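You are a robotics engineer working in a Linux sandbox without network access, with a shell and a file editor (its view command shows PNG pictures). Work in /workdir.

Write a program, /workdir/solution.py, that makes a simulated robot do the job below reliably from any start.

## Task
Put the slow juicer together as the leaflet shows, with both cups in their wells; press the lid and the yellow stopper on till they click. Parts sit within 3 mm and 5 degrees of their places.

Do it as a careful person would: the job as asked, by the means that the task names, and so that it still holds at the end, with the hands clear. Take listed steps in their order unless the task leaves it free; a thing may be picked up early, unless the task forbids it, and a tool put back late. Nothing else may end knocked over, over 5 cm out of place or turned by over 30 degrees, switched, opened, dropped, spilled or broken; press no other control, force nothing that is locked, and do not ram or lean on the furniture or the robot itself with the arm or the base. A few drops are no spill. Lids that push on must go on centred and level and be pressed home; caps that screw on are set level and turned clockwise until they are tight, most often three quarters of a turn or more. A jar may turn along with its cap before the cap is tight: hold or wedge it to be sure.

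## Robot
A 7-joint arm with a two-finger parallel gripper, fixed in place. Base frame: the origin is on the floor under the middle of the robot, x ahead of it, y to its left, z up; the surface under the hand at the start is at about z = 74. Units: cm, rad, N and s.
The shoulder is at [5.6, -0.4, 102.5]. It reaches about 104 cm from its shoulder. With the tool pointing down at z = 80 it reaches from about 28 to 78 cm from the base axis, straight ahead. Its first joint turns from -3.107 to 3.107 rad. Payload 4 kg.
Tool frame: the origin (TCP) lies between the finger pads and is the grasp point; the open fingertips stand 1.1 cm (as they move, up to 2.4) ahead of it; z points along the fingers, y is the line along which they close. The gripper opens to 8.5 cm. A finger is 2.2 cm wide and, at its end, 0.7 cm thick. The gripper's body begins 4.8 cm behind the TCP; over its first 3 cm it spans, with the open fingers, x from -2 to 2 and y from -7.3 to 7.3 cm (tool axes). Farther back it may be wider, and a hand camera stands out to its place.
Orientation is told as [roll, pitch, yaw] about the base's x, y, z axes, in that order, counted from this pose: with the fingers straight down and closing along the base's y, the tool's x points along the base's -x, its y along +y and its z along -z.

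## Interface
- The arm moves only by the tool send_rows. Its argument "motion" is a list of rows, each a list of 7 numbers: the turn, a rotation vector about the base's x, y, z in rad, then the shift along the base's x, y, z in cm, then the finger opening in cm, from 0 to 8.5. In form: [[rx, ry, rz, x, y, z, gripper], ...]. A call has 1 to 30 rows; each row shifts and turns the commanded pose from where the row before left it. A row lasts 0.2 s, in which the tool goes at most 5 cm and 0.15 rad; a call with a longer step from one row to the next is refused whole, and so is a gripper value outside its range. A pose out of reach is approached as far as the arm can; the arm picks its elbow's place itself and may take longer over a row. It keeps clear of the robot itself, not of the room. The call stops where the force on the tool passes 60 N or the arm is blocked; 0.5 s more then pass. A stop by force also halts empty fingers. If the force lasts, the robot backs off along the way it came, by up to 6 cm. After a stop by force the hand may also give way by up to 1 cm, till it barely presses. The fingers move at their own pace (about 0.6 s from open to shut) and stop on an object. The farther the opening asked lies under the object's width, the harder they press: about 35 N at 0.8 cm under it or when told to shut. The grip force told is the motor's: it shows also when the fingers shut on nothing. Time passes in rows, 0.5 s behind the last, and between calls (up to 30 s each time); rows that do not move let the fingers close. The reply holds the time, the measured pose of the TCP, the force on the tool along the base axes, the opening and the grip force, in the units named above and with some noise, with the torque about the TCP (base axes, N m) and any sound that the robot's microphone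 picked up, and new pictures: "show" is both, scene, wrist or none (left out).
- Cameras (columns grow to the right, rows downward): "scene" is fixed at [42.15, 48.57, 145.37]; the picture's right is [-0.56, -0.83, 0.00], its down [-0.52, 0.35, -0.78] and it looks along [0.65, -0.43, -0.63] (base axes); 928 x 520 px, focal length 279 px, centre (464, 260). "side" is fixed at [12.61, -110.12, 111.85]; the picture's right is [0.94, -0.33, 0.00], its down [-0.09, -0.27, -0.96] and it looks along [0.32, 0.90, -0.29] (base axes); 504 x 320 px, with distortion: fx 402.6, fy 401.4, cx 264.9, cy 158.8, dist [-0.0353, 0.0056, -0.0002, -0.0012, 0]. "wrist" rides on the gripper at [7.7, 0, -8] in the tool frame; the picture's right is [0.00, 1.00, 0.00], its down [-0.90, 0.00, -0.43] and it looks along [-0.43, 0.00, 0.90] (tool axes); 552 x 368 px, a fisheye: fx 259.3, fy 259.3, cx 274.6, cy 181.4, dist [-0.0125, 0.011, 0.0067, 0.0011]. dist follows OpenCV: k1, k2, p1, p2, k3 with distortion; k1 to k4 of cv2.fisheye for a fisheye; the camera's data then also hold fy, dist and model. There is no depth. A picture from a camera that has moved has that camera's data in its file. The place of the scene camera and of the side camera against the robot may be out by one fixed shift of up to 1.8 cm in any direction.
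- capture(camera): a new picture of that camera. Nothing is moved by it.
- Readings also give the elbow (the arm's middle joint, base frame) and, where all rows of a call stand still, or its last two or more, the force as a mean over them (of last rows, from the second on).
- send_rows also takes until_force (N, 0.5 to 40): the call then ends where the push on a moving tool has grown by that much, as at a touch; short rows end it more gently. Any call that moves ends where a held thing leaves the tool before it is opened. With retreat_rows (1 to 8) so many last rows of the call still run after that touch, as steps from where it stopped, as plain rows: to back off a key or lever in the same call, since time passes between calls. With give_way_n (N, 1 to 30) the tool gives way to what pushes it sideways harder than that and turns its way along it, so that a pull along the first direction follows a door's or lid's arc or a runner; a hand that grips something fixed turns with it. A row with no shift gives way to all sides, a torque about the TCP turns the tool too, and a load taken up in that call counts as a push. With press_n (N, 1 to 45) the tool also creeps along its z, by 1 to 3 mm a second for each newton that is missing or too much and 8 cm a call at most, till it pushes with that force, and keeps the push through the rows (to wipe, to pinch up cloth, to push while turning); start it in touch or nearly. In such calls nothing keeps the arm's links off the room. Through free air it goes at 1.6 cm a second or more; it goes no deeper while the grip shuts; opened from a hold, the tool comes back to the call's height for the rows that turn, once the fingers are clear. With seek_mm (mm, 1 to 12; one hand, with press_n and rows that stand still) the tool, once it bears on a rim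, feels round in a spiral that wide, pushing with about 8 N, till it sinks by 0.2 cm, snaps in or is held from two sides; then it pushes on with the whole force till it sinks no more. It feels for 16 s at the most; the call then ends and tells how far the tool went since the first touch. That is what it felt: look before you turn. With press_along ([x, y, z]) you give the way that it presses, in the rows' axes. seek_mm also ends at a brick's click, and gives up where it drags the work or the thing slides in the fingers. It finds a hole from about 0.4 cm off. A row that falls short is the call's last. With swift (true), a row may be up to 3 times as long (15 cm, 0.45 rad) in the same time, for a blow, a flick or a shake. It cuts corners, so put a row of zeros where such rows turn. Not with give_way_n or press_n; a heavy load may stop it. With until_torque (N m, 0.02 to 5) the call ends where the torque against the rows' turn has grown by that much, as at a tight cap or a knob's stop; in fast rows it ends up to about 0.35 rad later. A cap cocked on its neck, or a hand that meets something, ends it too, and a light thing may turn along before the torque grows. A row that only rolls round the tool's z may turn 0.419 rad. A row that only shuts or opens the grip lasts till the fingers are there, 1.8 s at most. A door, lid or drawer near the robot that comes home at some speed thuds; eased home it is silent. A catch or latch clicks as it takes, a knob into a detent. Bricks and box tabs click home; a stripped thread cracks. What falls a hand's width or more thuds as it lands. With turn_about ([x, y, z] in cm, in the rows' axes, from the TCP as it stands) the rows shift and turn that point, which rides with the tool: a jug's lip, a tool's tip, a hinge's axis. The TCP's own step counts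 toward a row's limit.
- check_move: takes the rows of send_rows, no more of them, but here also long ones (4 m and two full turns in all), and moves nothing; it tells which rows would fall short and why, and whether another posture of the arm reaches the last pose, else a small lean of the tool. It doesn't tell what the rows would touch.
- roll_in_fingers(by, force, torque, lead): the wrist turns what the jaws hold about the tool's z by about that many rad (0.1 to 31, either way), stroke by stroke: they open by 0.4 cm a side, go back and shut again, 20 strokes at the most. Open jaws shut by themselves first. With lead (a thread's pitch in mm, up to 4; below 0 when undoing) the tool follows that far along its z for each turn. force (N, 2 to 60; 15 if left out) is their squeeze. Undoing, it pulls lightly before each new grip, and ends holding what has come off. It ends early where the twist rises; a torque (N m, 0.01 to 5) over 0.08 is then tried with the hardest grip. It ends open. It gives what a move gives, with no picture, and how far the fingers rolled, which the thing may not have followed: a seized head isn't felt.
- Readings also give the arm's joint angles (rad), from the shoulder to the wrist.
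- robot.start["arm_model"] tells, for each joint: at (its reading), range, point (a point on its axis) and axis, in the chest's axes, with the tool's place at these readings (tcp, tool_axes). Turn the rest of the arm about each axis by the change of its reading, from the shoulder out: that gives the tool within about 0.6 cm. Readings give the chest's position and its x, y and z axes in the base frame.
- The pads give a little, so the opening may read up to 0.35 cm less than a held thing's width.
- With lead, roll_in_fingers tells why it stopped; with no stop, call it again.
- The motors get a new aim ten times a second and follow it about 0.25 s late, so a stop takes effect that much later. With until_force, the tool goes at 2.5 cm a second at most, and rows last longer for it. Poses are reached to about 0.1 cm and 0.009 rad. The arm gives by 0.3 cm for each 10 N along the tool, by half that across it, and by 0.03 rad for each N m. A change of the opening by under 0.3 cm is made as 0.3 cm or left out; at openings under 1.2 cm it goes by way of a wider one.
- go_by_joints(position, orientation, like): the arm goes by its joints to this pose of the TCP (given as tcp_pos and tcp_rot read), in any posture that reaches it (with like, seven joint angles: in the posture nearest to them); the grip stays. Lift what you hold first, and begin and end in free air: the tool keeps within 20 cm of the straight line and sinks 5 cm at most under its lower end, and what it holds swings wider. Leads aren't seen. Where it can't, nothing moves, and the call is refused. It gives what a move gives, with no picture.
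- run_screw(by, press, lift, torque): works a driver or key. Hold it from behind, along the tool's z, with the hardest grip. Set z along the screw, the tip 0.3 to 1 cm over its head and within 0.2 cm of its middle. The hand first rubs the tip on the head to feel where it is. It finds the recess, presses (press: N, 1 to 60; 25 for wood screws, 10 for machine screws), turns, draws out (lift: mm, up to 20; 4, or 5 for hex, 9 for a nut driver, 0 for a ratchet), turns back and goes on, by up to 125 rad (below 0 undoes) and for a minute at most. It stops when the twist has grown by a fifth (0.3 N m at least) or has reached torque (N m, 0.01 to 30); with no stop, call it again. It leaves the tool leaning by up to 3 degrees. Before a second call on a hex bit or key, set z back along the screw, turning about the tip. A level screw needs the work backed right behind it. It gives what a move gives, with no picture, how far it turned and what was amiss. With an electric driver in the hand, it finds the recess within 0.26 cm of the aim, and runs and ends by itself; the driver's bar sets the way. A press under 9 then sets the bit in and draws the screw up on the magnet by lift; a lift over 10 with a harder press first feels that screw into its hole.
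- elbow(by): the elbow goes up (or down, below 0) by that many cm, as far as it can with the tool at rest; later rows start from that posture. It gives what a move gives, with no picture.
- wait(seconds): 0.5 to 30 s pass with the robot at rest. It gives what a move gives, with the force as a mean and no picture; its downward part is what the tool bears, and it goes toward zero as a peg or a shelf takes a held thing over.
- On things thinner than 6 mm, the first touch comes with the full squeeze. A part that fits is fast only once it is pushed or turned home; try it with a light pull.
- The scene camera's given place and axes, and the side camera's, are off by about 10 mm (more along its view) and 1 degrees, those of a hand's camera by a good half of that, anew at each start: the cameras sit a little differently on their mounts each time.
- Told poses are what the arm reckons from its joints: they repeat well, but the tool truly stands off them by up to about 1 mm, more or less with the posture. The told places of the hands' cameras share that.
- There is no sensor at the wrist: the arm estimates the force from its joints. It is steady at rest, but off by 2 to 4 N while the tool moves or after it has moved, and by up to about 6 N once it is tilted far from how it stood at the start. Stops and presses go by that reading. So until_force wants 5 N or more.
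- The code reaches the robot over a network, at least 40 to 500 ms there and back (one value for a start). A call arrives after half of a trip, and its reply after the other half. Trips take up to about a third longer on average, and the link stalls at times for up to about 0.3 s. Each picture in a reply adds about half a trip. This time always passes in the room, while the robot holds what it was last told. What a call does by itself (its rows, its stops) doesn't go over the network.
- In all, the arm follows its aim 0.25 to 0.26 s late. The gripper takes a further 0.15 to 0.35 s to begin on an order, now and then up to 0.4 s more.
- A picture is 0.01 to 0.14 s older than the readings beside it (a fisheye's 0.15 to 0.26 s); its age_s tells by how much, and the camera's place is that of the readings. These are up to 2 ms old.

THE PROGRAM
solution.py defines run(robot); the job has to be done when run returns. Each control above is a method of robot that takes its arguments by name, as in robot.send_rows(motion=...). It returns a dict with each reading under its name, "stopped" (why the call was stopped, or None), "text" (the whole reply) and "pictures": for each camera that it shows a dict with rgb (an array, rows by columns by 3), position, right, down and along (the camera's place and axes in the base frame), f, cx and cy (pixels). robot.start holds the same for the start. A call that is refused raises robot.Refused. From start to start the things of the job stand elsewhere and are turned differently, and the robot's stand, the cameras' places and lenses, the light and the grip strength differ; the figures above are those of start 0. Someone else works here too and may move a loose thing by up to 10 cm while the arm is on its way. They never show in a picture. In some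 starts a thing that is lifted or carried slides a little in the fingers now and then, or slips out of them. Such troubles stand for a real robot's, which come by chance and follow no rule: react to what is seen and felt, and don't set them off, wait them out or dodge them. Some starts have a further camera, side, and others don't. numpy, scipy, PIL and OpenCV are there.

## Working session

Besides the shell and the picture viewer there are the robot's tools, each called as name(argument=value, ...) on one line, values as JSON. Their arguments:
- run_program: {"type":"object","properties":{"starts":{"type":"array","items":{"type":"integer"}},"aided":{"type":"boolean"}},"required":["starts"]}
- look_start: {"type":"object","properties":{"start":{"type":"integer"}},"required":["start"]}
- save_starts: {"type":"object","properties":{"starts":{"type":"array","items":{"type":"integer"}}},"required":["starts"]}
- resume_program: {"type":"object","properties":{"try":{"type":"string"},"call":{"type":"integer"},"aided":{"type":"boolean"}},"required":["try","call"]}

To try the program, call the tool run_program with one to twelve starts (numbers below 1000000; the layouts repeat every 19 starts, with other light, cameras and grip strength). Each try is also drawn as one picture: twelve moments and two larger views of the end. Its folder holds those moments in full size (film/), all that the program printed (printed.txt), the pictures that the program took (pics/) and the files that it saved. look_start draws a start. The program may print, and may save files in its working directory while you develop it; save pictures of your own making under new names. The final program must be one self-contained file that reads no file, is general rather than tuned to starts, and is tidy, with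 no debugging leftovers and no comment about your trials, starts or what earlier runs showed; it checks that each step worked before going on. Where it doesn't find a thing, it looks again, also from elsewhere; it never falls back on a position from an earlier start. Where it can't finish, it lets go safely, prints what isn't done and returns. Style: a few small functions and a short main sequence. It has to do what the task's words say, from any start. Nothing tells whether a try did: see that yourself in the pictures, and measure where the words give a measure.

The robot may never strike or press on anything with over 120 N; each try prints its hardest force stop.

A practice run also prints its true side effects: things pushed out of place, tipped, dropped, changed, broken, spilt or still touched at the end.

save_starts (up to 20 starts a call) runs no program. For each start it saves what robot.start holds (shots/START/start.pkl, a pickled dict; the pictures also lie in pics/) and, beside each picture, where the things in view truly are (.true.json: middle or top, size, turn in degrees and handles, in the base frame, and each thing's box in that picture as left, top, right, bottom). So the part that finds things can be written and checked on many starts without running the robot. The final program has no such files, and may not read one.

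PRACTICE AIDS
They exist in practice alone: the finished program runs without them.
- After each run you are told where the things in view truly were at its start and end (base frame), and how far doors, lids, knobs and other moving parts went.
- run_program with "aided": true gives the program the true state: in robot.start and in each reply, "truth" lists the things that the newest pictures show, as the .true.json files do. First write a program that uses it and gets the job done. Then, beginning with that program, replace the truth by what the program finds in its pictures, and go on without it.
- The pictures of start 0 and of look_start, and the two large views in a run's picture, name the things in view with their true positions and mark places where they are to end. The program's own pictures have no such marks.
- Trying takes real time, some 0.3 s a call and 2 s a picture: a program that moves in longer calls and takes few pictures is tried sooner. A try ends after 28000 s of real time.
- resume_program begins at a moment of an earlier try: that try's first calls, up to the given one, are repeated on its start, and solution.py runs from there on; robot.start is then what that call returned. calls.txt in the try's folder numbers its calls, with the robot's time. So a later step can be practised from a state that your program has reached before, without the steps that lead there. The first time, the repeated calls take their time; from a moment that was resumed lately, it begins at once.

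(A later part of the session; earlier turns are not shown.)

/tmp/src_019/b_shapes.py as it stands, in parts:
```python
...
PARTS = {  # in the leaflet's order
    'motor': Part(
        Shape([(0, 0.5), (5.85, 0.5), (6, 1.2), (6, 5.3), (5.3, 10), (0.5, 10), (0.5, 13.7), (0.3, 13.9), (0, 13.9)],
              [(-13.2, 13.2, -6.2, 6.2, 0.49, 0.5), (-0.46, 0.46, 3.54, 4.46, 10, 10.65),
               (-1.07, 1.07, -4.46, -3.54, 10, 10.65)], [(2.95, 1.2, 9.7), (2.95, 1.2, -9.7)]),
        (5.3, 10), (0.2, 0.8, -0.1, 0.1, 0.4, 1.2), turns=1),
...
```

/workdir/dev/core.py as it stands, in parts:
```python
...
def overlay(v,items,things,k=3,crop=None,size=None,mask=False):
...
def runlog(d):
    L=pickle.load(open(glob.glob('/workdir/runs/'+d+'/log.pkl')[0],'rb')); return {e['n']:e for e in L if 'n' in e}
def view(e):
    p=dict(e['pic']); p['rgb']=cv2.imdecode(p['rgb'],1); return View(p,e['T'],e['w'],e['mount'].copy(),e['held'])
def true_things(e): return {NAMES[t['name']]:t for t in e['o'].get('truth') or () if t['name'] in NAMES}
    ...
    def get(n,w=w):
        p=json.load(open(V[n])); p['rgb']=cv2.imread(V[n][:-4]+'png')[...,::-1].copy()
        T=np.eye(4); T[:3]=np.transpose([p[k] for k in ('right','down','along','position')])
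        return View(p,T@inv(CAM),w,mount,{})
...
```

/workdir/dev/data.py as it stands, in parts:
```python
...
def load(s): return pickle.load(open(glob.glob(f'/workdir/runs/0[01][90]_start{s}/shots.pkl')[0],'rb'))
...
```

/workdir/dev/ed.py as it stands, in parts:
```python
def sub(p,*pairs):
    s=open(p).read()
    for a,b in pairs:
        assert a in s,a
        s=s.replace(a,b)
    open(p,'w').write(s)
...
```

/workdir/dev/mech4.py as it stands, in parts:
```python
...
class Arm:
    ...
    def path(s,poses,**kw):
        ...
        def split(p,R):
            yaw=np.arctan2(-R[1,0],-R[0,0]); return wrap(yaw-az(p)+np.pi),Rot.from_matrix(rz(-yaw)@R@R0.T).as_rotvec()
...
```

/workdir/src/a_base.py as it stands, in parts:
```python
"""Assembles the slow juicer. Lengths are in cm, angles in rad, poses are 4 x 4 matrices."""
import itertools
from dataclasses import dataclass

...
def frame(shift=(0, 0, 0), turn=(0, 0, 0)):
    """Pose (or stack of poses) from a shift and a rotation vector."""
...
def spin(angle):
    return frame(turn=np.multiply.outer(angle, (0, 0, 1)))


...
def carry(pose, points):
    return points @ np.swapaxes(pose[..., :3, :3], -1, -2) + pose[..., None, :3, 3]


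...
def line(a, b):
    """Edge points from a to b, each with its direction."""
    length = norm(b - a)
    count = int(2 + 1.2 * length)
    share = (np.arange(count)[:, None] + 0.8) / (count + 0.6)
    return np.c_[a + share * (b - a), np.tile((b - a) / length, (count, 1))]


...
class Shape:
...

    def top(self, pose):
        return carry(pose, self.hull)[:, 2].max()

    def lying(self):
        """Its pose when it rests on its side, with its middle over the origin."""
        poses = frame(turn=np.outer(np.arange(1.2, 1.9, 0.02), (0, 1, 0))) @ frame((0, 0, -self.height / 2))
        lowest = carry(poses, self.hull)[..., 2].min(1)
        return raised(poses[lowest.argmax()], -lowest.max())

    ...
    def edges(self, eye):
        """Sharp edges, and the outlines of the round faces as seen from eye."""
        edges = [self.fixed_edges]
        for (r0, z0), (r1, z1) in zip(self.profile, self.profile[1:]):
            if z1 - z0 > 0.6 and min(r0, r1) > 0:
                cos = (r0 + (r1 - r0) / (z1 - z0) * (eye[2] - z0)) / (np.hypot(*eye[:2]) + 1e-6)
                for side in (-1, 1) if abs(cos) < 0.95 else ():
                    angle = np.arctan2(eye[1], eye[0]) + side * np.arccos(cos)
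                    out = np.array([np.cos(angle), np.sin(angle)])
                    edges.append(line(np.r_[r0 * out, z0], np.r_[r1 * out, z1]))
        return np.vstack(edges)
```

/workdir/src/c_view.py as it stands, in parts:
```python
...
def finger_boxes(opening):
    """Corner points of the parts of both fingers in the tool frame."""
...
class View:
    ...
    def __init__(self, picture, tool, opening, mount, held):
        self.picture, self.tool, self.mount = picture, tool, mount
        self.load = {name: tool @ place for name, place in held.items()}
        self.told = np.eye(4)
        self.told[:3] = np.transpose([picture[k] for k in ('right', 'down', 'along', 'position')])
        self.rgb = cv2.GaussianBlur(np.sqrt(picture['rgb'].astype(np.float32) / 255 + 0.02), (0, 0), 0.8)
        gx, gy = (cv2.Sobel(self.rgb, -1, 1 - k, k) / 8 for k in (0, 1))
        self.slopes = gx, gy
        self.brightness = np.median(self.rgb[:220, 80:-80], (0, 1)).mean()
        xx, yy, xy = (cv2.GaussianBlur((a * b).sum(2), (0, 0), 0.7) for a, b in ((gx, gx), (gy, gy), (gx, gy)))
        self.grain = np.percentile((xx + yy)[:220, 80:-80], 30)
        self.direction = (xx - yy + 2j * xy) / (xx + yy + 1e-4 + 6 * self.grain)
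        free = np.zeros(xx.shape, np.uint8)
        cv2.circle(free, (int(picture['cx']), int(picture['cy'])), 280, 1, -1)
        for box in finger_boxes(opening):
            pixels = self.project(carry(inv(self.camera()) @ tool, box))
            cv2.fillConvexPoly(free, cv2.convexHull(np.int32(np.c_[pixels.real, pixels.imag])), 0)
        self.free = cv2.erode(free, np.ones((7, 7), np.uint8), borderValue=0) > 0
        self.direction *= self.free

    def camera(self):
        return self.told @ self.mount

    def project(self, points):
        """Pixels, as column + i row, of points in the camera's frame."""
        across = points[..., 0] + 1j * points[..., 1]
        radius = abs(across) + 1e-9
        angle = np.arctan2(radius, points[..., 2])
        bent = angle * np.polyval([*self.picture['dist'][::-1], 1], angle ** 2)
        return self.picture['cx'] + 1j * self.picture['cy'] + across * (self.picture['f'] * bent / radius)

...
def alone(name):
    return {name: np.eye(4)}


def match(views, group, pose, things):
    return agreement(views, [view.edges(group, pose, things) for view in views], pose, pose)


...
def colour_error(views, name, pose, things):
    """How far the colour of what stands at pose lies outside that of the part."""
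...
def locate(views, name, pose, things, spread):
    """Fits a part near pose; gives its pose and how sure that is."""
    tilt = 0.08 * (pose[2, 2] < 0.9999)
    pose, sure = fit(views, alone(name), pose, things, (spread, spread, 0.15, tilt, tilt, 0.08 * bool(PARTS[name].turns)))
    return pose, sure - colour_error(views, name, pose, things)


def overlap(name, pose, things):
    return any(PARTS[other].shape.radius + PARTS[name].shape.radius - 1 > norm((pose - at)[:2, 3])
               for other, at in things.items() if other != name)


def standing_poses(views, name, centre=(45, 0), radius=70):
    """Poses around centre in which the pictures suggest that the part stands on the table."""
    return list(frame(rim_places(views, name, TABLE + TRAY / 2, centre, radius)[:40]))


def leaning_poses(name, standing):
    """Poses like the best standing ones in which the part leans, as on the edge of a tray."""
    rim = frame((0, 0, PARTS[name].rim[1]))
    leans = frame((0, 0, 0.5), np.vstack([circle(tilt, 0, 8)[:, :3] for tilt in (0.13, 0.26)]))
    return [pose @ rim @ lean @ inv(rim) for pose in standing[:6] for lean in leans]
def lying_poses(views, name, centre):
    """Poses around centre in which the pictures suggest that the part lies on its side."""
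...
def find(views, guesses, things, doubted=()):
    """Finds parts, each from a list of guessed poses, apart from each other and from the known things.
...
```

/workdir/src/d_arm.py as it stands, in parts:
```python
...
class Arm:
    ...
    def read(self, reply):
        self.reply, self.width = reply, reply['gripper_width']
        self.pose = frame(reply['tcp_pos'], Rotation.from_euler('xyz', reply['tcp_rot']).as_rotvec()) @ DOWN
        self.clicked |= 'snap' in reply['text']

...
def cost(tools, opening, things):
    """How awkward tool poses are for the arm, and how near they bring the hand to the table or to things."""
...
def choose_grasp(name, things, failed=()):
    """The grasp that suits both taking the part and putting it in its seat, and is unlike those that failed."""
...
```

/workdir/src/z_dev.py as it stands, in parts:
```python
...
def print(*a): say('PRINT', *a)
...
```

```bash
cd /workdir; ls dev; cat dev/fault3.py; cat dev/fault2.py; cat dev/ed.py; cat dev/data.py | head -40
```

```text
brief.sh
cal1.py
cal4.npy
calls.py
core.py
data.py
dry.py
ed.py
fault1.py
fault2.py
fault3.py
fit2.py
geo.py
inhand.py
joints.py
lib0.py
lib1.py
mech4.py
mounts.pkl
part.sh
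parts.py
prof.py
rect1.py
ringfit.py
show.sh
stats.py
vis.py


# ---- injected faults
DROPPED = set()
_pick = Job.pick
def pick(j, name, leeway):
    _pick(j, name, leeway)
    if name not in DROPPED and np.random.rand() < .6:
        a = j.arm; h = np.random.uniform(1, 5); say('FAULT drop', name, h + 3)
        a.go(eased(raised(a.pose, h)))
        a.grip(min(PARTS[name].width + 0.9, 8.5)); a.go(eased(raised(a.pose, 2))); a.grip(0); DROPPED.add(name); j.check_hold(name)
    DROPPED.add(name)
Job.pick = pick


# ---- injected faults
DROPPED = set()
_pick = Job.pick
def pick(j, name, leeway):
    _pick(j, name, leeway)
    if name not in DROPPED and name in ('pulp cup', 'juice cup', 'stopper', 'auger', 'pusher') and (name == 'pusher' or np.random.rand() < .6):
        DROPPED.add(name); a = j.arm; say('FAULT topple', name)
        tools = np.array([a.pose @ frame(turn=(0, s, 0)) for s in (.7, -.7, .6, -.6)])
        tools = raised(tools, 75.2 - carry(tools @ a.held[name], PARTS[name].shape.hull)[..., 2].min(1) + (name == 'stopper'))
        if name == 'stopper': tools = np.array([raised(a.pose @ frame(turn=(0, -1., 0)), -.5)])
        upright = a.pose.copy()
        a.go(tools[cost(tools, 4, j.things).argmin()], step=1, until_force=10)
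        a.grip(min(PARTS[name].width + 2, 8.5)); a.go(raised(a.pose, 8)); a.grip(0)
        a.held[name] = inv(a.pose) @ upright @ a.held[name]; j.check_hold(name)
Job.pick = pick
def sub(p,*pairs):
    s=open(p).read()
    for a,b in pairs:
        assert a in s,a
        s=s.replace(a,b)
    open(p,'w').write(s)
def between(p,a,b,new):
    s=open(p).read(); i=s.index(a); j=s.index(b,i) if b else len(s); open(p,'w').write(s[:i]+new+s[j:])
import pickle,glob,numpy as np
NAMES={'juicer motor':'motor','juice cup':'juice cup','pulp cup':'pulp cup','juicer bowl':'bowl','seal ring':'seal','wiper frame':'wiper','strainer':'strainer','auger':'auger','hopper':'hopper','pusher':'pusher','juicer lid':'lid','spout stopper':'stopper'}
def load(s): return pickle.load(open(glob.glob(f'/workdir/runs/0[01][90]_start{s}/shots.pkl')[0],'rb'))
def tru(things):
    o={}
    for t in things:
        if t['name'] in NAMES:
            n=NAMES[t['name']]; a=np.radians(t.get('yaw',0)); c=np.array(t['centre'][:2])
            if n=='bowl': c=c-.2*np.array([np.cos(a),np.sin(a)])
            o[n]=np.array([*c,t['foot_top_z'][0],a])
    return o
def alltru(S):
    o={}
    for s in S[::-1]: o.update(tru(s['truth']))
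    return o
```

```bash
cd /workdir; cat > /tmp/t1.py <<'E'
exec(open('/workdir/dev/core.py').read())
L=runlog('021_start69')
caps=[n for n,e in L.items() if 'pic' in e and 370<n<390]
print(caps)
for n in caps:
    e=L[n]; print(n,e['kw'],e['T'][:3,3],{k:v[:3,3] for k,v in e['things'].items() if k in('pusher','motor')}, list(e['held']))
E
OMP_NUM_THREADS=1 python /tmp/t1.py
```

```text
[372, 376, 377, 380, 382, 384, 386]
372 {'camera': 'wrist'} [66.99  0.69 82.52] {'motor': array([53.67, 37.7 , 74.25]), 'pusher': array([66.96,  0.73, 74.5 ])} []
376 {'camera': 'wrist'} [67.01  0.72 85.56] {'motor': array([53.67, 37.7 , 74.25])} ['pusher']
377 {'camera': 'scene'} [67.01  0.72 85.56] {'motor': array([53.67, 37.7 , 74.25])} ['pusher']
380 {'camera': 'wrist'} [ 55.46  33.04 111.94] {'motor': array([53.67, 37.7 , 74.25]), 'pusher': array([60.24, 27.55, 97.82])} []
382 {'camera': 'wrist'} [ 59.38  27.09 110.03] {'motor': array([53.67, 37.7 , 74.25]), 'pusher': array([60.24, 27.55, 97.82])} []
384 {'camera': 'wrist'} [ 52.18  45.95 105.44] {'motor': array([53.67, 37.7 , 74.25]), 'pusher': array([67.04, 31.22, 75.47])} []
386 {'camera': 'wrist'} [ 59.11  47.96 103.83] {'motor': array([53.67, 37.7 , 74.25]), 'pusher': array([67.04, 31.22, 75.47])} []
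```

```bash
cd /workdir; cat > /tmp/t1.py <<'E'
exec(open('/workdir/dev/core.py').read())
L=runlog('021_start69')
V=[view(L[n]) for n in (380,382)]
things=dict(L[382]['things']); lost=things.pop('pusher')
g=lying_poses(V,'pusher',lost[:2,3])
name='pusher'
rows=[]
for p in g:
    mid=carry(p,np.array([[0,0,4.1]]))[0]
    rows.append((match(V,alone(name),p,{}),match(V,alone(name),p,things),colour_error(V,name,p,{}),overlap(name,p,things),mid,p[:3,2]))
rows.sort(key=lambda r:-r[0])
for r in rows[:25]: print(np.array(r[:3]),r[3],r[4],r[5])
print('near true')
for r in rows:
    if norm(r[4][:2]-(67.1,23.4))<2: print(np.array(r[:3]),r[3],r[4],r[5])
f=find(V,[(name,g)],things)
ims=[overlay(v,f,things,k=2) for v in V]
cv2.imwrite('/tmp/a.png',np.vstack(ims)[...,::-1])
E
OMP_NUM_THREADS=1 python /tmp/t1.py
```

```text
[0.38 0.38 0.  ] False [64.74 34.75 76.25] [-0.41  0.9   0.11]
[0.37 0.37 0.  ] False [65.19 34.75 76.25] [-0.41  0.9   0.11]
[0.36 0.36 0.  ] False [65.64 35.2  76.25] [-0.41  0.9   0.11]
[0.36 0.28 0.  ] True [58.44 41.05 76.25] [-0.96 -0.25  0.11]
[0.35 0.33 0.  ] False [65.19 35.2  76.25] [-0.41  0.9   0.11]
[0.34 0.34 0.  ] False [63.39 34.3  76.25] [-0.23  0.97  0.11]
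[0.33 0.33 0.  ] False [64.74 34.75 76.25] [-0.23  0.97  0.11]
[0.33 0.33 0.  ] False [66.09 35.2  76.25] [-0.41  0.9   0.11]
[0.33 0.   0.14] True [55.29 37.   76.25] [-0.94  0.33  0.11]
[0.33 0.32 0.  ] False [66.54 38.35 76.25] [0.92 0.39 0.11]
[0.33 0.33 0.  ] False [63.84 34.3  76.25] [-0.23  0.97  0.11]
[0.32 0.   0.08] True [55.29 37.9  76.25] [-0.98  0.14  0.11]
[0.32 0.32 0.  ] False [63.84 34.75 76.25] [-0.23  0.97  0.11]
[0.32 0.14 0.  ] False [57.54 43.75 76.25] [-0.89 -0.44  0.11]
[0.31 0.37 0.13] True [55.74 38.35 76.25] [-0.98  0.14  0.11]
[0.31 0.04 0.  ] True [58.44 41.5  76.25] [-0.99 -0.06  0.11]
[0.31 0.31 0.04] False [64.29 24.85 76.25] [0.92 0.39 0.11]
[0.3  0.09 0.  ] True [58.44 41.95 76.25] [-0.99 -0.06  0.11]
[0.3  0.3  0.01] False [68.34 26.2  76.25] [-0.96 -0.25  0.11]
[0.3  0.   0.12] True [55.29 37.45 76.25] [-0.94  0.33  0.11]
[0.3 0.3 0. ] False [62.94 34.3  76.25] [-0.23  0.97  0.11]
[0.3  0.05 0.  ] True [58.44 41.05 76.25] [-0.99 -0.06  0.11]
[0.3 0.  0. ] True [55.29 38.35 76.25] [-0.98  0.14  0.11]
[0.3  0.   0.13] True [55.29 37.45 76.25] [-0.98  0.14  0.11]
[0.3  0.3  0.01] False [68.34 25.75 76.25] [-0.89 -0.44  0.11]
near true
```

View /tmp/a.png

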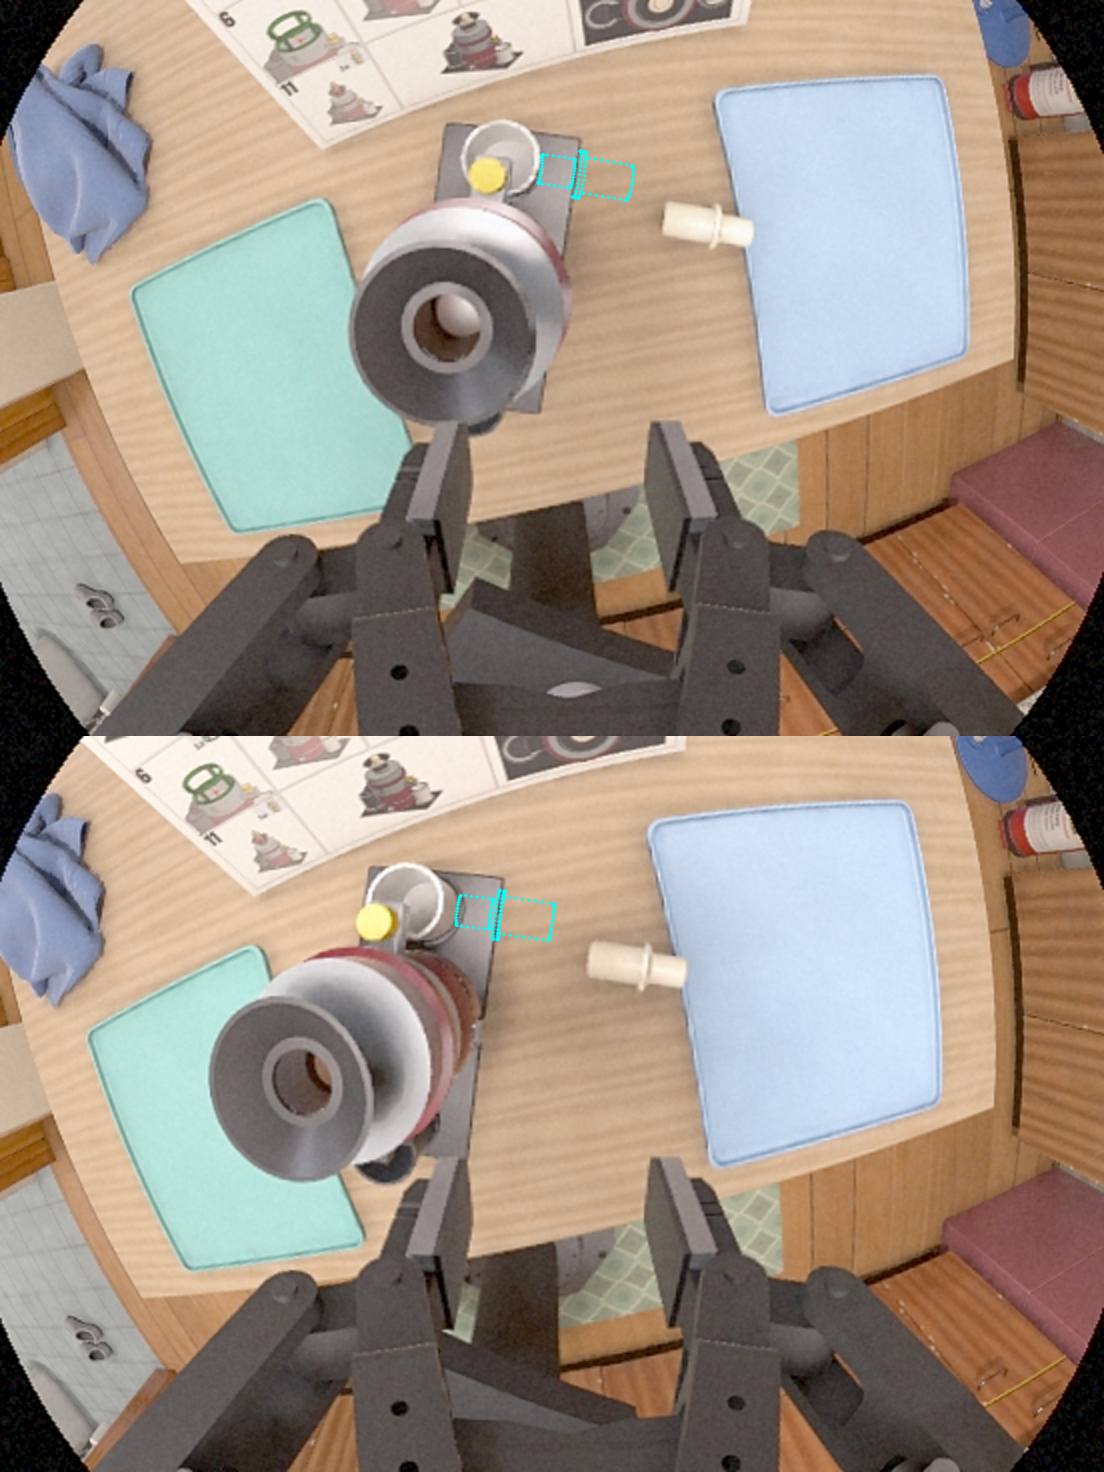

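```bash
cd /workdir; cat > /tmp/t1.py <<'E'
exec(open('/workdir/dev/core.py').read())
import time
L=runlog('021_start69')
V=[view(L[n]) for n in (380,382)]
things=dict(L[382]['things']); lost=things.pop('pusher')
name='pusher'
lie=PARTS[name].shape.lying(); print(lie)
for a in np.radians([-81,-76,-71,-66,-61]):
    p=frame((67.1,23.4,74.2))@spin(a)@lie
    q,s=locate(V,name,p,things,.3)
    print(np.degrees(a),match(V,alone(name),p,{}),s,match(V,alone(name),q,things),colour_error(V,name,q,things),carry(q,np.array([[0,0,4.1]]))[0],q[:3,2])
ims=[overlay(v,{name:q},things,k=4,crop=1.8,size=500) for v in V]
cv2.imwrite('/tmp/a.png',np.hstack(ims)[...,::-1])
print(V[0].grain)
t=time.time(); g=lying_poses(V,'pusher',lost[:2,3]); print(time.time()-t)
E
OMP_NUM_THREADS=1 python /tmp/t1.py
```

```text
[[ 0.11  0.    0.99 -4.07]
 [ 0.    1.    0.    0.  ]
 [-0.99  0.    0.11  1.59]
 [ 0.    0.    0.    1.  ]]
-81.0 0.1561398040181053 0.31577302840661275 0.350346305174734 0.0 [67.17 23.3  76.49] [ 0.38 -0.91  0.15]
-76.0 0.21379648556094868 0.31350318172594654 0.34775257555377354 0.0 [67.17 23.29 76.52] [ 0.38 -0.91  0.15]
-71.0 0.3022780814527724 0.3177859093143836 0.34931713359062705 0.0 [67.17 23.29 76.48] [ 0.38 -0.91  0.15]
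-66.0 0.3155207196290956 0.3213414247173613 0.3484557212246873 0.0 [67.18 23.25 76.35] [ 0.38 -0.91  0.15]
-61.0 0.26984993262545065 0.3270776949179198 0.3586672040308907 0.0 [67.15 23.3  76.54] [ 0.39 -0.91  0.14]
3.927202e-05
8.8139967918396
```

View /tmp/a.png

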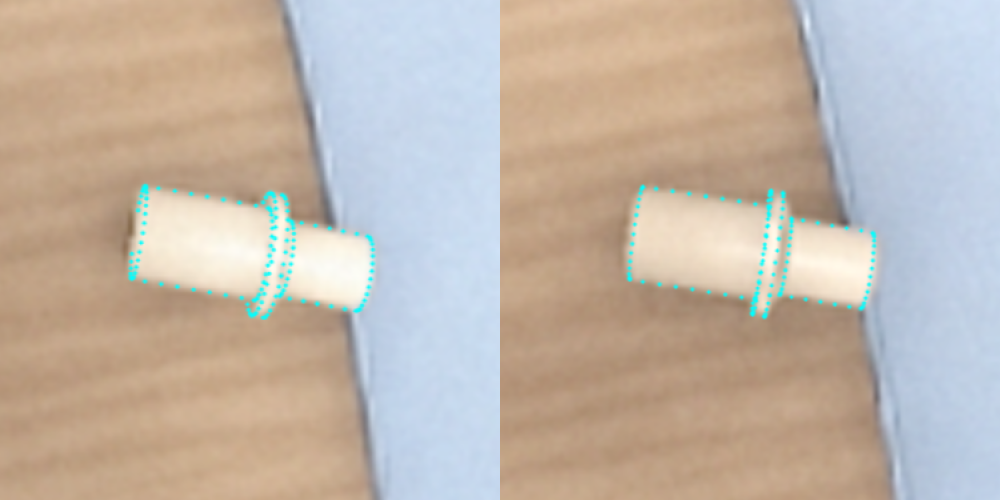

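```bash
cd /workdir; cat > dev/fallen.py <<'E'
exec(open('/workdir/dev/core.py').read())
import os
def cases():
    for d in sorted(glob.glob('/workdir/runs/02*_start*')+glob.glob('/workdir/runs/019_start*')):
        if not os.path.exists(d+'/log.pkl'): continue
        L=pickle.load(open(d+'/log.pkl','rb')); seen=set()
        for i,e in enumerate(L):
            s=e.get('say','')
            if 'is not in the fingers' in s:
                name=s.split('the ')[1].split(' is')[0]
                caps=[x for x in L[i:] if 'pic' in x and x['kw']['camera']=='wrist'][:2]
                if len(caps)<2 or name in seen: continue
                t=true_things(caps[1]).get(name) or true_things(caps[0]).get(name)
                if t and name in caps[0]['things']:
                    seen.add(name); yield d.split('/')[-1],name,caps,t
if __name__=='__main__':
    C=list(cases()); pickle.dump(C,open('/tmp/fallen.pkl','wb'))
    for d,n,c,t in C: print(d,n,c[0]['n'],t['centre'],t['tilt'],c[0]['things'][n][:3,3])
E
OMP_NUM_THREADS=1 python dev/fallen.py
```

```text
019_start68 pulp cup 39 [31.4, 26.8, 78.4] 0 [32.92 25.14 77.53]
019_start68 juice cup 78 [30.8, -54.2, 78.4] 0 [ 32.51 -53.29  77.54]
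019_start68 bowl 116 [53.8, 19.8, 77.4] 0 [53.7  19.56 77.24]
019_start68 stopper 158 [33.3, -33.5, 75.4] 0 [ 33.34 -33.68  77.22]
019_start68 seal 208 [41.8, -34.2, 74.9] 0 [ 41.91 -34.1   77.28]
019_start68 wiper 250 [40.9, 8.0, 77.3] 0 [41.34  9.19 77.3 ]
019_start68 strainer 289 [54.7, -37.3, 77.8] 0 [ 54.16 -37.71  77.24]
019_start68 auger 331 [41.3, -43.2, 78.1] 0 [ 41.31 -43.17  77.18]
019_start68 lid 371 [52.1, -51.0, 78.3] 0 [ 52.02 -51.19  77.18]
019_start68 hopper 422 [42.7, 23.3, 76.2] 0 [45.12 17.79 84.47]
019_start68 pusher 462 [33.0, -41.7, 78.5] 0 [ 32.9  -41.65  77.3 ]
019_start69 pulp cup 40 [13.7, 52.8, 78.4] 0 [16.12 52.4  77.51]
019_start69 juice cup 78 [75.2, -5.5, 78.4] 0 [74.92 -7.56 77.51]
019_start69 bowl 118 [35.9, 61.4, 77.4] 0 [35.44 61.76 77.33]
019_start69 stopper 158 [61.4, 6.5, 75.4] 0 [61.43  6.47 77.41]
019_start69 seal 210 [67.5, 12.4, 74.9] 0 [67.6  12.38 77.38]
019_start69 wiper 250 [31.2, 43.3, 77.3] 0 [30.51 43.58 77.43]
019_start69 strainer 288 [81.0, 19.6, 77.8] 0 [80.88 20.59 77.39]
019_start69 auger 334 [73.8, 6.0, 78.1] 0 [73.85  6.02 77.56]
019_start69 lid 376 [86.7, 9.0, 78.3] 0 [86.91  8.22 77.45]
019_start69 hopper 427 [25.1, 56.6, 76.2] 0 [24.23 56.96 77.47]
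019_start69 pusher 465 [75.2, -2.5, 76.5] 83 [66.99  0.72 77.5 ]
019_start71 pulp cup 37 [21.7, 38.9, 78.4] 0 [19.55 39.76 77.56]
019_start71 juice cup 77 [74.8, -16.7, 78.4] 0 [ 74.82 -16.57  77.42]
019_start71 bowl 115 [37.8, 51.6, 77.4] 0 [37.18 52.   77.37]
019_start71 stopper 155 [62.5, -1.5, 75.4] 0 [62.41 -1.38 77.21]
019_start71 seal 206 [69.1, 3.9, 74.9] 0 [69.07  3.95 77.2 ]
019_start71 wiper 246 [37.8, 35.0, 77.3] 0 [37.22 35.95 77.26]
019_start71 strainer 284 [80.4, 8.7, 77.8] 0 [80.67  9.64 77.22]
019_start71 auger 339 [74.8, -3.4, 78.1] 0 [74.82 -3.16 77.38]
019_start71 lid 378 [88.1, -2.1, 78.3] 0 [88.07 -1.9  77.25]
019_start71 hopper 425 [26.1, 45.7, 76.2] 0 [26.85 45.46 77.29]
019_start71 pusher 463 [67.6, -7.6, 78.5] 0 [67.52 -7.62 77.28]
019_start75 pulp cup 37 [0.4, 51.7, 78.0] 0 [ 2.79 51.6  77.16]
019_start75 juice cup 75 [62.1, -10.3, 78.4] 0 [62.35 -8.36 77.54]
019_start75 bowl 115 [29.0, 56.0, 77.4] 0 [29.11 56.   77.37]
019_start75 stopper 154 [50.0, 6.6, 75.4] 0 [49.98  6.71 77.38]
019_start75 seal 203 [56.4, 12.1, 74.9] 0 [56.49 12.05 77.13]
019_start75 wiper 245 [28.6, 39.7, 77.3] 0 [28.09 39.84 77.34]
019_start75 strainer 283 [68.3, 20.0, 77.8] 0 [68.19 20.75 77.25]
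019_start75 auger 330 [62.3, 5.2, 78.1] 0 [62.29  5.23 77.24]
019_start75 lid 370 [75.4, 6.2, 78.3] 0 [75.44  6.26 77.23]
019_start75 hopper 425 [40.9, 26.3, 97.7] 32 [41.26 24.78 99.06]
020_start68 juice cup 63 [33.3, -50.2, 77.2] 88 [ 32.42 -53.14  77.3 ]
020_start68 stopper 136 [35.2, -36.6, 75.5] 88 [ 33.27 -33.7   77.27]
020_start70 pulp cup 43 [27.6, 24.0, 78.5] 16 [30.23 25.63 76.99]
020_start70 juice cup 111 [35.0, -63.9, 77.2] 88 [ 35.96 -65.9   77.32]
020_start72 pulp cup 39 [11.8, 65.6, 78.0] 0 [10.68 59.98 76.81]
020_start72 strainer 203 [69.4, 19.8, 78.4] 10 [69.91 17.08 84.58]
020_start72 pusher 349 [79.0, 8.2, 76.5] 83 [61.85 -1.1  77.24]
020_start73 pulp cup 38 [9.3, 40.3, 78.8] 12 [ 8.42 43.87 77.37]
020_start75 pulp cup 38 [2.8, 47.5, 78.0] 0 [ 2.79 51.6  77.03]
020_start75 stopper 122 [48.0, 7.0, 75.4] 0 [49.88  6.74 77.46]
020_start75 auger 246 [66.6, 5.6, 78.7] 17 [62.89  4.84 77.38]
020_start76 pulp cup 41 [36.3, 24.2, 78.0] 0 [40.51 26.86 76.87]
020_start76 juice cup 83 [32.0, -62.5, 77.2] 88 [ 31.65 -64.67  77.25]
020_start76 auger 267 [41.1, -54.0, 78.1] 0 [ 40.87 -53.97  77.34]
021_start68 pulp cup 41 [32.3, 25.7, 78.4] 0 [32.77 25.04 82.51]
021_start68 bowl 105 [54.5, 20.1, 77.4] 0 [53.69 19.45 84.09]
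021_start68 seal 172 [41.9, -34.1, 74.9] 0 [ 41.85 -34.06  83.73]
021_start68 strainer 237 [55.1, -36.9, 77.8] 0 [ 54.2 -37.7  81.8]
021_start68 auger 285 [41.2, -43.2, 78.1] 0 [ 41.31 -43.15  83.57]
021_start68 hopper 352 [41.5, 22.3, 76.2] 0 [41.93 23.15 83.77]
021_start68 pusher 392 [33.0, -41.7, 78.5] 0 [ 32.99 -41.69  80.93]
021_start69 stopper 110 [61.4, 6.7, 75.4] 0 [61.47  6.52 82.97]
021_start69 wiper 182 [30.8, 42.9, 77.3] 0 [30.54 43.54 81.63]
021_start69 strainer 224 [80.0, 21.7, 77.8] 0 [80.96 20.61 80.73]
021_start69 auger 270 [73.8, 6.1, 78.1] 0 [73.92  6.01 83.35]
021_start69 hopper 339 [25.3, 59.9, 77.6] 64 [24.27 57.04 82.22]
021_start69 pusher 380 [67.1, 23.4, 76.1] 82 [60.24 27.55 97.82]
021_start70 pulp cup 43 [27.6, 64.6, 2.8] 88 [30.21 25.58 82.67]
021_start72 bowl 87 [32.3, 58.0, 77.4] 0 [31.71 58.35 80.44]
021_start72 stopper 127 [56.5, 4.6, 75.4] 0 [56.43  4.66 81.11]
021_start72 seal 176 [62.5, 10.6, 74.9] 0 [62.46 10.6  83.46]
021_start72 wiper 218 [27.1, 42.5, 77.3] 0 [29.24 42.43 80.46]
021_start72 strainer 258 [71.4, 14.6, 77.8] 0 [71.27 15.75 81.16]
021_start72 auger 306 [68.8, 4.1, 78.1] 0 [68.74  4.19 80.42]
021_start73 pulp cup 39 [8.6, 43.9, 78.4] 0 [ 8.52 43.82 83.03]
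021_start73 juice cup 79 [67.4, -13.0, 78.4] 0 [ 67.36 -13.04  83.94]
021_start73 bowl 131 [26.9, 55.2, 77.4] 0 [26.84 54.61 81.57]
021_start73 wiper 229 [20.6, 39.8, 77.3] 0 [22.83 36.68 82.02]
021_start73 strainer 271 [72.4, 14.3, 77.8] 0 [73.55 12.9  81.95]
021_start73 auger 320 [67.5, 0.4, 78.1] 0 [67.47  0.45 83.11]
021_start73 lid 361 [80.7, 1.5, 78.3] 0 [80.78  1.59 83.36]
021_start73 hopper 409 [18.7, 48.8, 76.2] 0 [15.18 50.28 83.56]
021_start73 pusher 452 [60.2, -4.0, 78.5] 0 [60.12 -4.13 82.67]
021_start77 pulp cup 39 [0.6, 62.9, 78.0] 0 [ 0.64 62.87 81.35]
021_start77 juice cup 81 [66.5, -4.0, 78.4] 0 [66.56 -4.13 83.03]
021_start77 bowl 121 [27.2, 60.4, 77.4] 0 [27.05 61.36 83.04]
021_start77 seal 189 [58.0, 15.4, 74.9] 0 [58.   15.35 82.23]
021_start77 strainer 254 [66.5, 25.3, 77.8] 0 [66.98 24.39 80.39]
021_start77 auger 306 [64.6, 9.2, 78.1] 0 [64.64  9.2  82.95]
021_start77 lid 346 [77.6, 12.1, 78.3] 0 [77.51 12.17 81.79]
021_start77 hopper 406 [16.1, 55.2, 76.2] 0 [16.23 55.54 81.04]
021_start77 pusher 448 [58.1, 3.8, 78.5] 0 [58.03  3.67 80.8 ]
```

```bash
cd /workdir; cp -r src /tmp/src_021; cat > /tmp/t2.py <<'E'
exec(open('/workdir/dev/core.py').read())
import os
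for d in sorted(glob.glob('/workdir/runs/02*_start*')+glob.glob('/workdir/runs/018_start*')):
    if not os.path.exists(d+'/log.pkl'): continue
    L=pickle.load(open(d+'/log.pkl','rb')); out=[]
    for i,e in enumerate(L):
        s=e.get('say','')
        if s.startswith('== ') and 'sight' in s:
            name=s.split('sight ')[1].split(' err')[0].split(' posture')[0].strip()
            cap=[x for x in L[i:] if 'pic' in x][:1]
            if not cap or name not in cap[0]['things']: continue
            th=cap[0]['things']; others={k:v for k,v in th.items() if k!=name}
            ok=next((x['say'][:6] for x in L[i+1:] if 'say' in x and x['say'].startswith(('picked','PRINT','FAULT'))),'')
            g=choose_grasp(name,th); c=cost(g[None],PARTS[name].opening,others)[0]; c0=cost(g[None],PARTS[name].opening,{})[0]
            if c>2 or ok=='PRINT ': out.append('%s %.1f/%.1f z%.1f %s'%(name,c,c0,th[name][2,2],ok))
    print(d[-11:],'; '.join(out))
E
OMP_NUM_THREADS=1 python /tmp/t2.py
```

```text
018_start50 
018_start57 
018_start68 
018_start70 wiper 0.0/0.0 z1.0 PRINT 
018_start74 pulp cup 0.0/0.0 z1.0 PRINT 
018_start77 
020_start68 juice cup 2.1/0.9 z0.0 picked; stopper 15.5/0.5 z-0.1 PRINT ; stopper 12.3/0.5 z-0.1 PRINT ; stopper 12.3/0.5 z-0.1 PRINT ; stopper 13.0/0.5 z-0.1 PRINT ; stopper 13.0/0.5 z-0.1 PRINT ; stopper 13.2/0.5 z-0.1 PRINT 
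020_start70 
020_start72 strainer 0.0/0.0 z1.0 PRINT 
020_start73 pulp cup 0.0/0.0 z1.0 PRINT 
020_start75 
020_start76 auger 0.0/0.0 z1.0 PRINT 
021_start68 
021_start69 pusher 169.7/6.9 z0.1 PRINT ; pusher 169.7/6.9 z0.1 PRINT ; pusher 169.7/6.9 z0.1 PRINT ; pusher 169.7/6.9 z0.1 PRINT ; pusher 169.7/6.9 z0.1 PRINT 
021_start70 
021_start72 
021_start73 juice cup 0.0/0.0 z1.0 PRINT 
021_start77 lid 0.1/0.1 z1.0 PRINT 
```

```bash
cd /workdir; cat > /tmp/e.py <<'E'
exec(open('/workdir/dev/ed.py').read())
sub('src/a_base.py',("import itertools\n","import copy\nimport itertools\n"),
("""    def top(self, pose):
""","""    def middle(self, pose):
        return pose[..., :3, 3] + pose[..., :3, 2] * self.height / 2

    def top(self, pose):
"""))
sub('src/c_view.py',
("""        for box in finger_boxes(opening):
            pixels = self.project(carry(inv(self.camera()) @ tool, box))
            cv2.fillConvexPoly(free, cv2.convexHull(np.int32(np.c_[pixels.real, pixels.imag])), 0)
        self.free = cv2.erode(free, np.ones((7, 7), np.uint8), borderValue=0) > 0
        self.direction *= self.free
""","""        self.free = self.cut_out(free, [carry(tool, box) for box in finger_boxes(opening)])
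        self.direction *= self.free

    def cut_out(self, mask, bodies):
        \"\"\"The mask without the bodies, which are clouds of points, and a margin round them.\"\"\"
        for body in bodies:
            pixels = self.pixels(np.eye(4), body)
            cv2.fillConvexPoly(mask, cv2.convexHull(np.int32(np.c_[pixels.real, pixels.imag])), 0)
        return cv2.erode(mask, np.ones((7, 7), np.uint8), borderValue=0) > 0

    def without(self, things):
        \"\"\"The same view without the edges that these things account for.\"\"\"
        view = copy.copy(self)
        bodies = [carry(pose, PARTS[name].shape.hull) for name, pose in things.items()]
        view.direction = self.direction * self.cut_out(np.ones(self.free.shape, np.uint8), bodies)
        return view
"""),
("""def overlap(name, pose, things):
    return any(PARTS[other].shape.radius + PARTS[name].shape.radius - 1 > norm((pose - at)[:2, 3])
               for other, at in things.items() if other != name)
""","""def overlap(name, pose, things):
    shape = PARTS[name].shape
    return any(norm((shape.middle(pose) - PARTS[other].shape.middle(at))[:2]) < shape.radius + PARTS[other].shape.radius - 1
               for other, at in things.items() if other != name)


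def distinct(poses, count):
    \"\"\"The first poses that are not much like an earlier one.\"\"\"
    kept = []
    for pose in poses:
        if len(kept) < count and all(norm((pose - other)[:3, 2:] * (6, 1)) > 0.7 for other in kept):
            kept.append(pose)
    return kept
"""))
E
python /tmp/e.py; cat > /tmp/t3.py <<'E'
exec(open('/workdir/dev/core.py').read())
C=pickle.load(open('/tmp/fallen.pkl','rb'))
for d,name,caps,t in C:
    if t['tilt']<45 or t['centre'][2]<70 or t['centre'][2]>90: continue
    V=[view(c) for c in caps]; things=dict(caps[0]['things']); lost=things.pop(name)
    for mode in (0,1):
        W=[v.without(things) for v in V] if mode else V
        g=lying_poses(W,name,lost[:2,3]); g=[p for p in g if not overlap(name,p,things)]
        g.sort(key=lambda p: colour_error(V,name,p,{})-match(V,alone(name),p,{}))
        res=[locate(V,name,p,things,.3) for p in distinct(g,6)]
        print(d,name,mode,' '.join('%.2f%s'%(s,'*' if norm(PARTS[name].shape.middle(p)-t['centre'])<1 else '') for p,s in res))
E
OMP_NUM_THREADS=1 python /tmp/t3.py
```

```text
019_start69 pusher 0 0.39* 0.39* 0.11 0.39* 0.10 0.09
019_start69 pusher 1 0.39* 0.39* 0.15 0.39* 0.15 0.11
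020_start68 juice cup 0 0.46* 0.11 0.34* 0.24* 0.24 0.25
020_start68 juice cup 1 0.46* 0.12* 0.44* 0.22* 0.46* 0.25
020_start68 stopper 0 0.58* 0.56* 0.39* 0.33* 0.55* 0.33*
020_start68 stopper 1 0.58* 0.55* 0.39* 0.34* 0.55* 0.25*
020_start70 juice cup 0 0.51* 0.29 0.34 0.20 0.18 0.34
020_start70 juice cup 1 0.51* 0.23 0.20 0.35 0.30 0.23
020_start72 pusher 0 0.11 0.13 0.10 0.09 0.05 0.14
020_start72 pusher 1 0.11 0.07 0.08 0.01 0.05 0.09
020_start76 juice cup 0 0.38* 0.28 0.28 0.28 0.20* 0.12
020_start76 juice cup 1 0.38* 0.28 0.28 0.29 0.37* 0.38*
021_start69 hopper 0 0.51* 0.49* 0.52* 0.33* 0.07 -0.09
021_start69 hopper 1 0.52* 0.48* 0.52* 0.47* 0.03 -0.01
021_start69 pusher 0 0.28 0.28 0.22 0.27 0.24 0.18
021_start69 pusher 1 0.27 0.20 0.18 0.18 0.16 0.19
```

```bash
cd /workdir; cat > /tmp/e.py <<'E'
exec(open('/workdir/dev/ed.py').read())
sub('src/a_base.py',
('''        """Sharp edges, and the outlines of the round faces as seen from eye."""
        edges = [self.fixed_edges]
''','''        """Sharp edges, and the outlines of the round faces as seen from eye, which count more from the side."""
        edges, weight = [self.fixed_edges], 3 if abs(eye[2]) < 0.6 * norm(eye[:2]) else 1
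'''),
("edges.append(line(np.r_[r0 * out, z0], np.r_[r1 * out, z1]))","edges += weight * [line(np.r_[r0 * out, z0], np.r_[r1 * out, z1])]"))
E
python /tmp/e.py; cat >> /tmp/t3.py <<'E'
        if name=='pusher' and mode: cv2.imwrite('/tmp/%s.png'%d,overlay(V[1],{name:res[0][0]},things,k=2)[...,::-1])
E
OMP_NUM_THREADS=1 python /tmp/t3.py
```

```text
019_start69 pusher 0 0.44* 0.44* 0.18 0.27 0.13 0.43*
019_start69 pusher 1 0.44* 0.43* 0.18 0.27 0.20 0.43*
020_start68 juice cup 0 0.48* 0.24 0.41* 0.48* 0.12* 0.48*
020_start68 juice cup 1 0.48* 0.25 0.43* 0.48* 0.12* 0.47*
020_start68 stopper 0 0.63* 0.61* 0.42* 0.61* 0.62* 0.29*
020_start68 stopper 1 0.62* 0.61* 0.42* 0.61* 0.61* 0.34*
020_start70 juice cup 0 0.56* 0.21 0.34* 0.56* 0.29 0.38
020_start70 juice cup 1 0.56* 0.20 0.34* 0.56* 0.38* 0.23*
020_start72 pusher 0 0.17 0.15 0.08 0.16 0.18 0.15
020_start72 pusher 1 0.17 0.13 0.16 0.15 0.11 0.16
020_start76 juice cup 0 0.39* 0.30* 0.19 0.20* 0.33* 0.17*
020_start76 juice cup 1 0.39* 0.25* 0.22 0.19* 0.36* 0.20
021_start69 hopper 0 0.53* 0.55* 0.55* 0.51* 0.07 -0.00
021_start69 hopper 1 0.53* 0.55* 0.55* 0.16* 0.03 0.01
021_start69 pusher 0 0.45* 0.44* 0.24 0.17 0.23 0.14
021_start69 pusher 1 0.45* 0.45* 0.24 0.13 0.19* 0.13
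```

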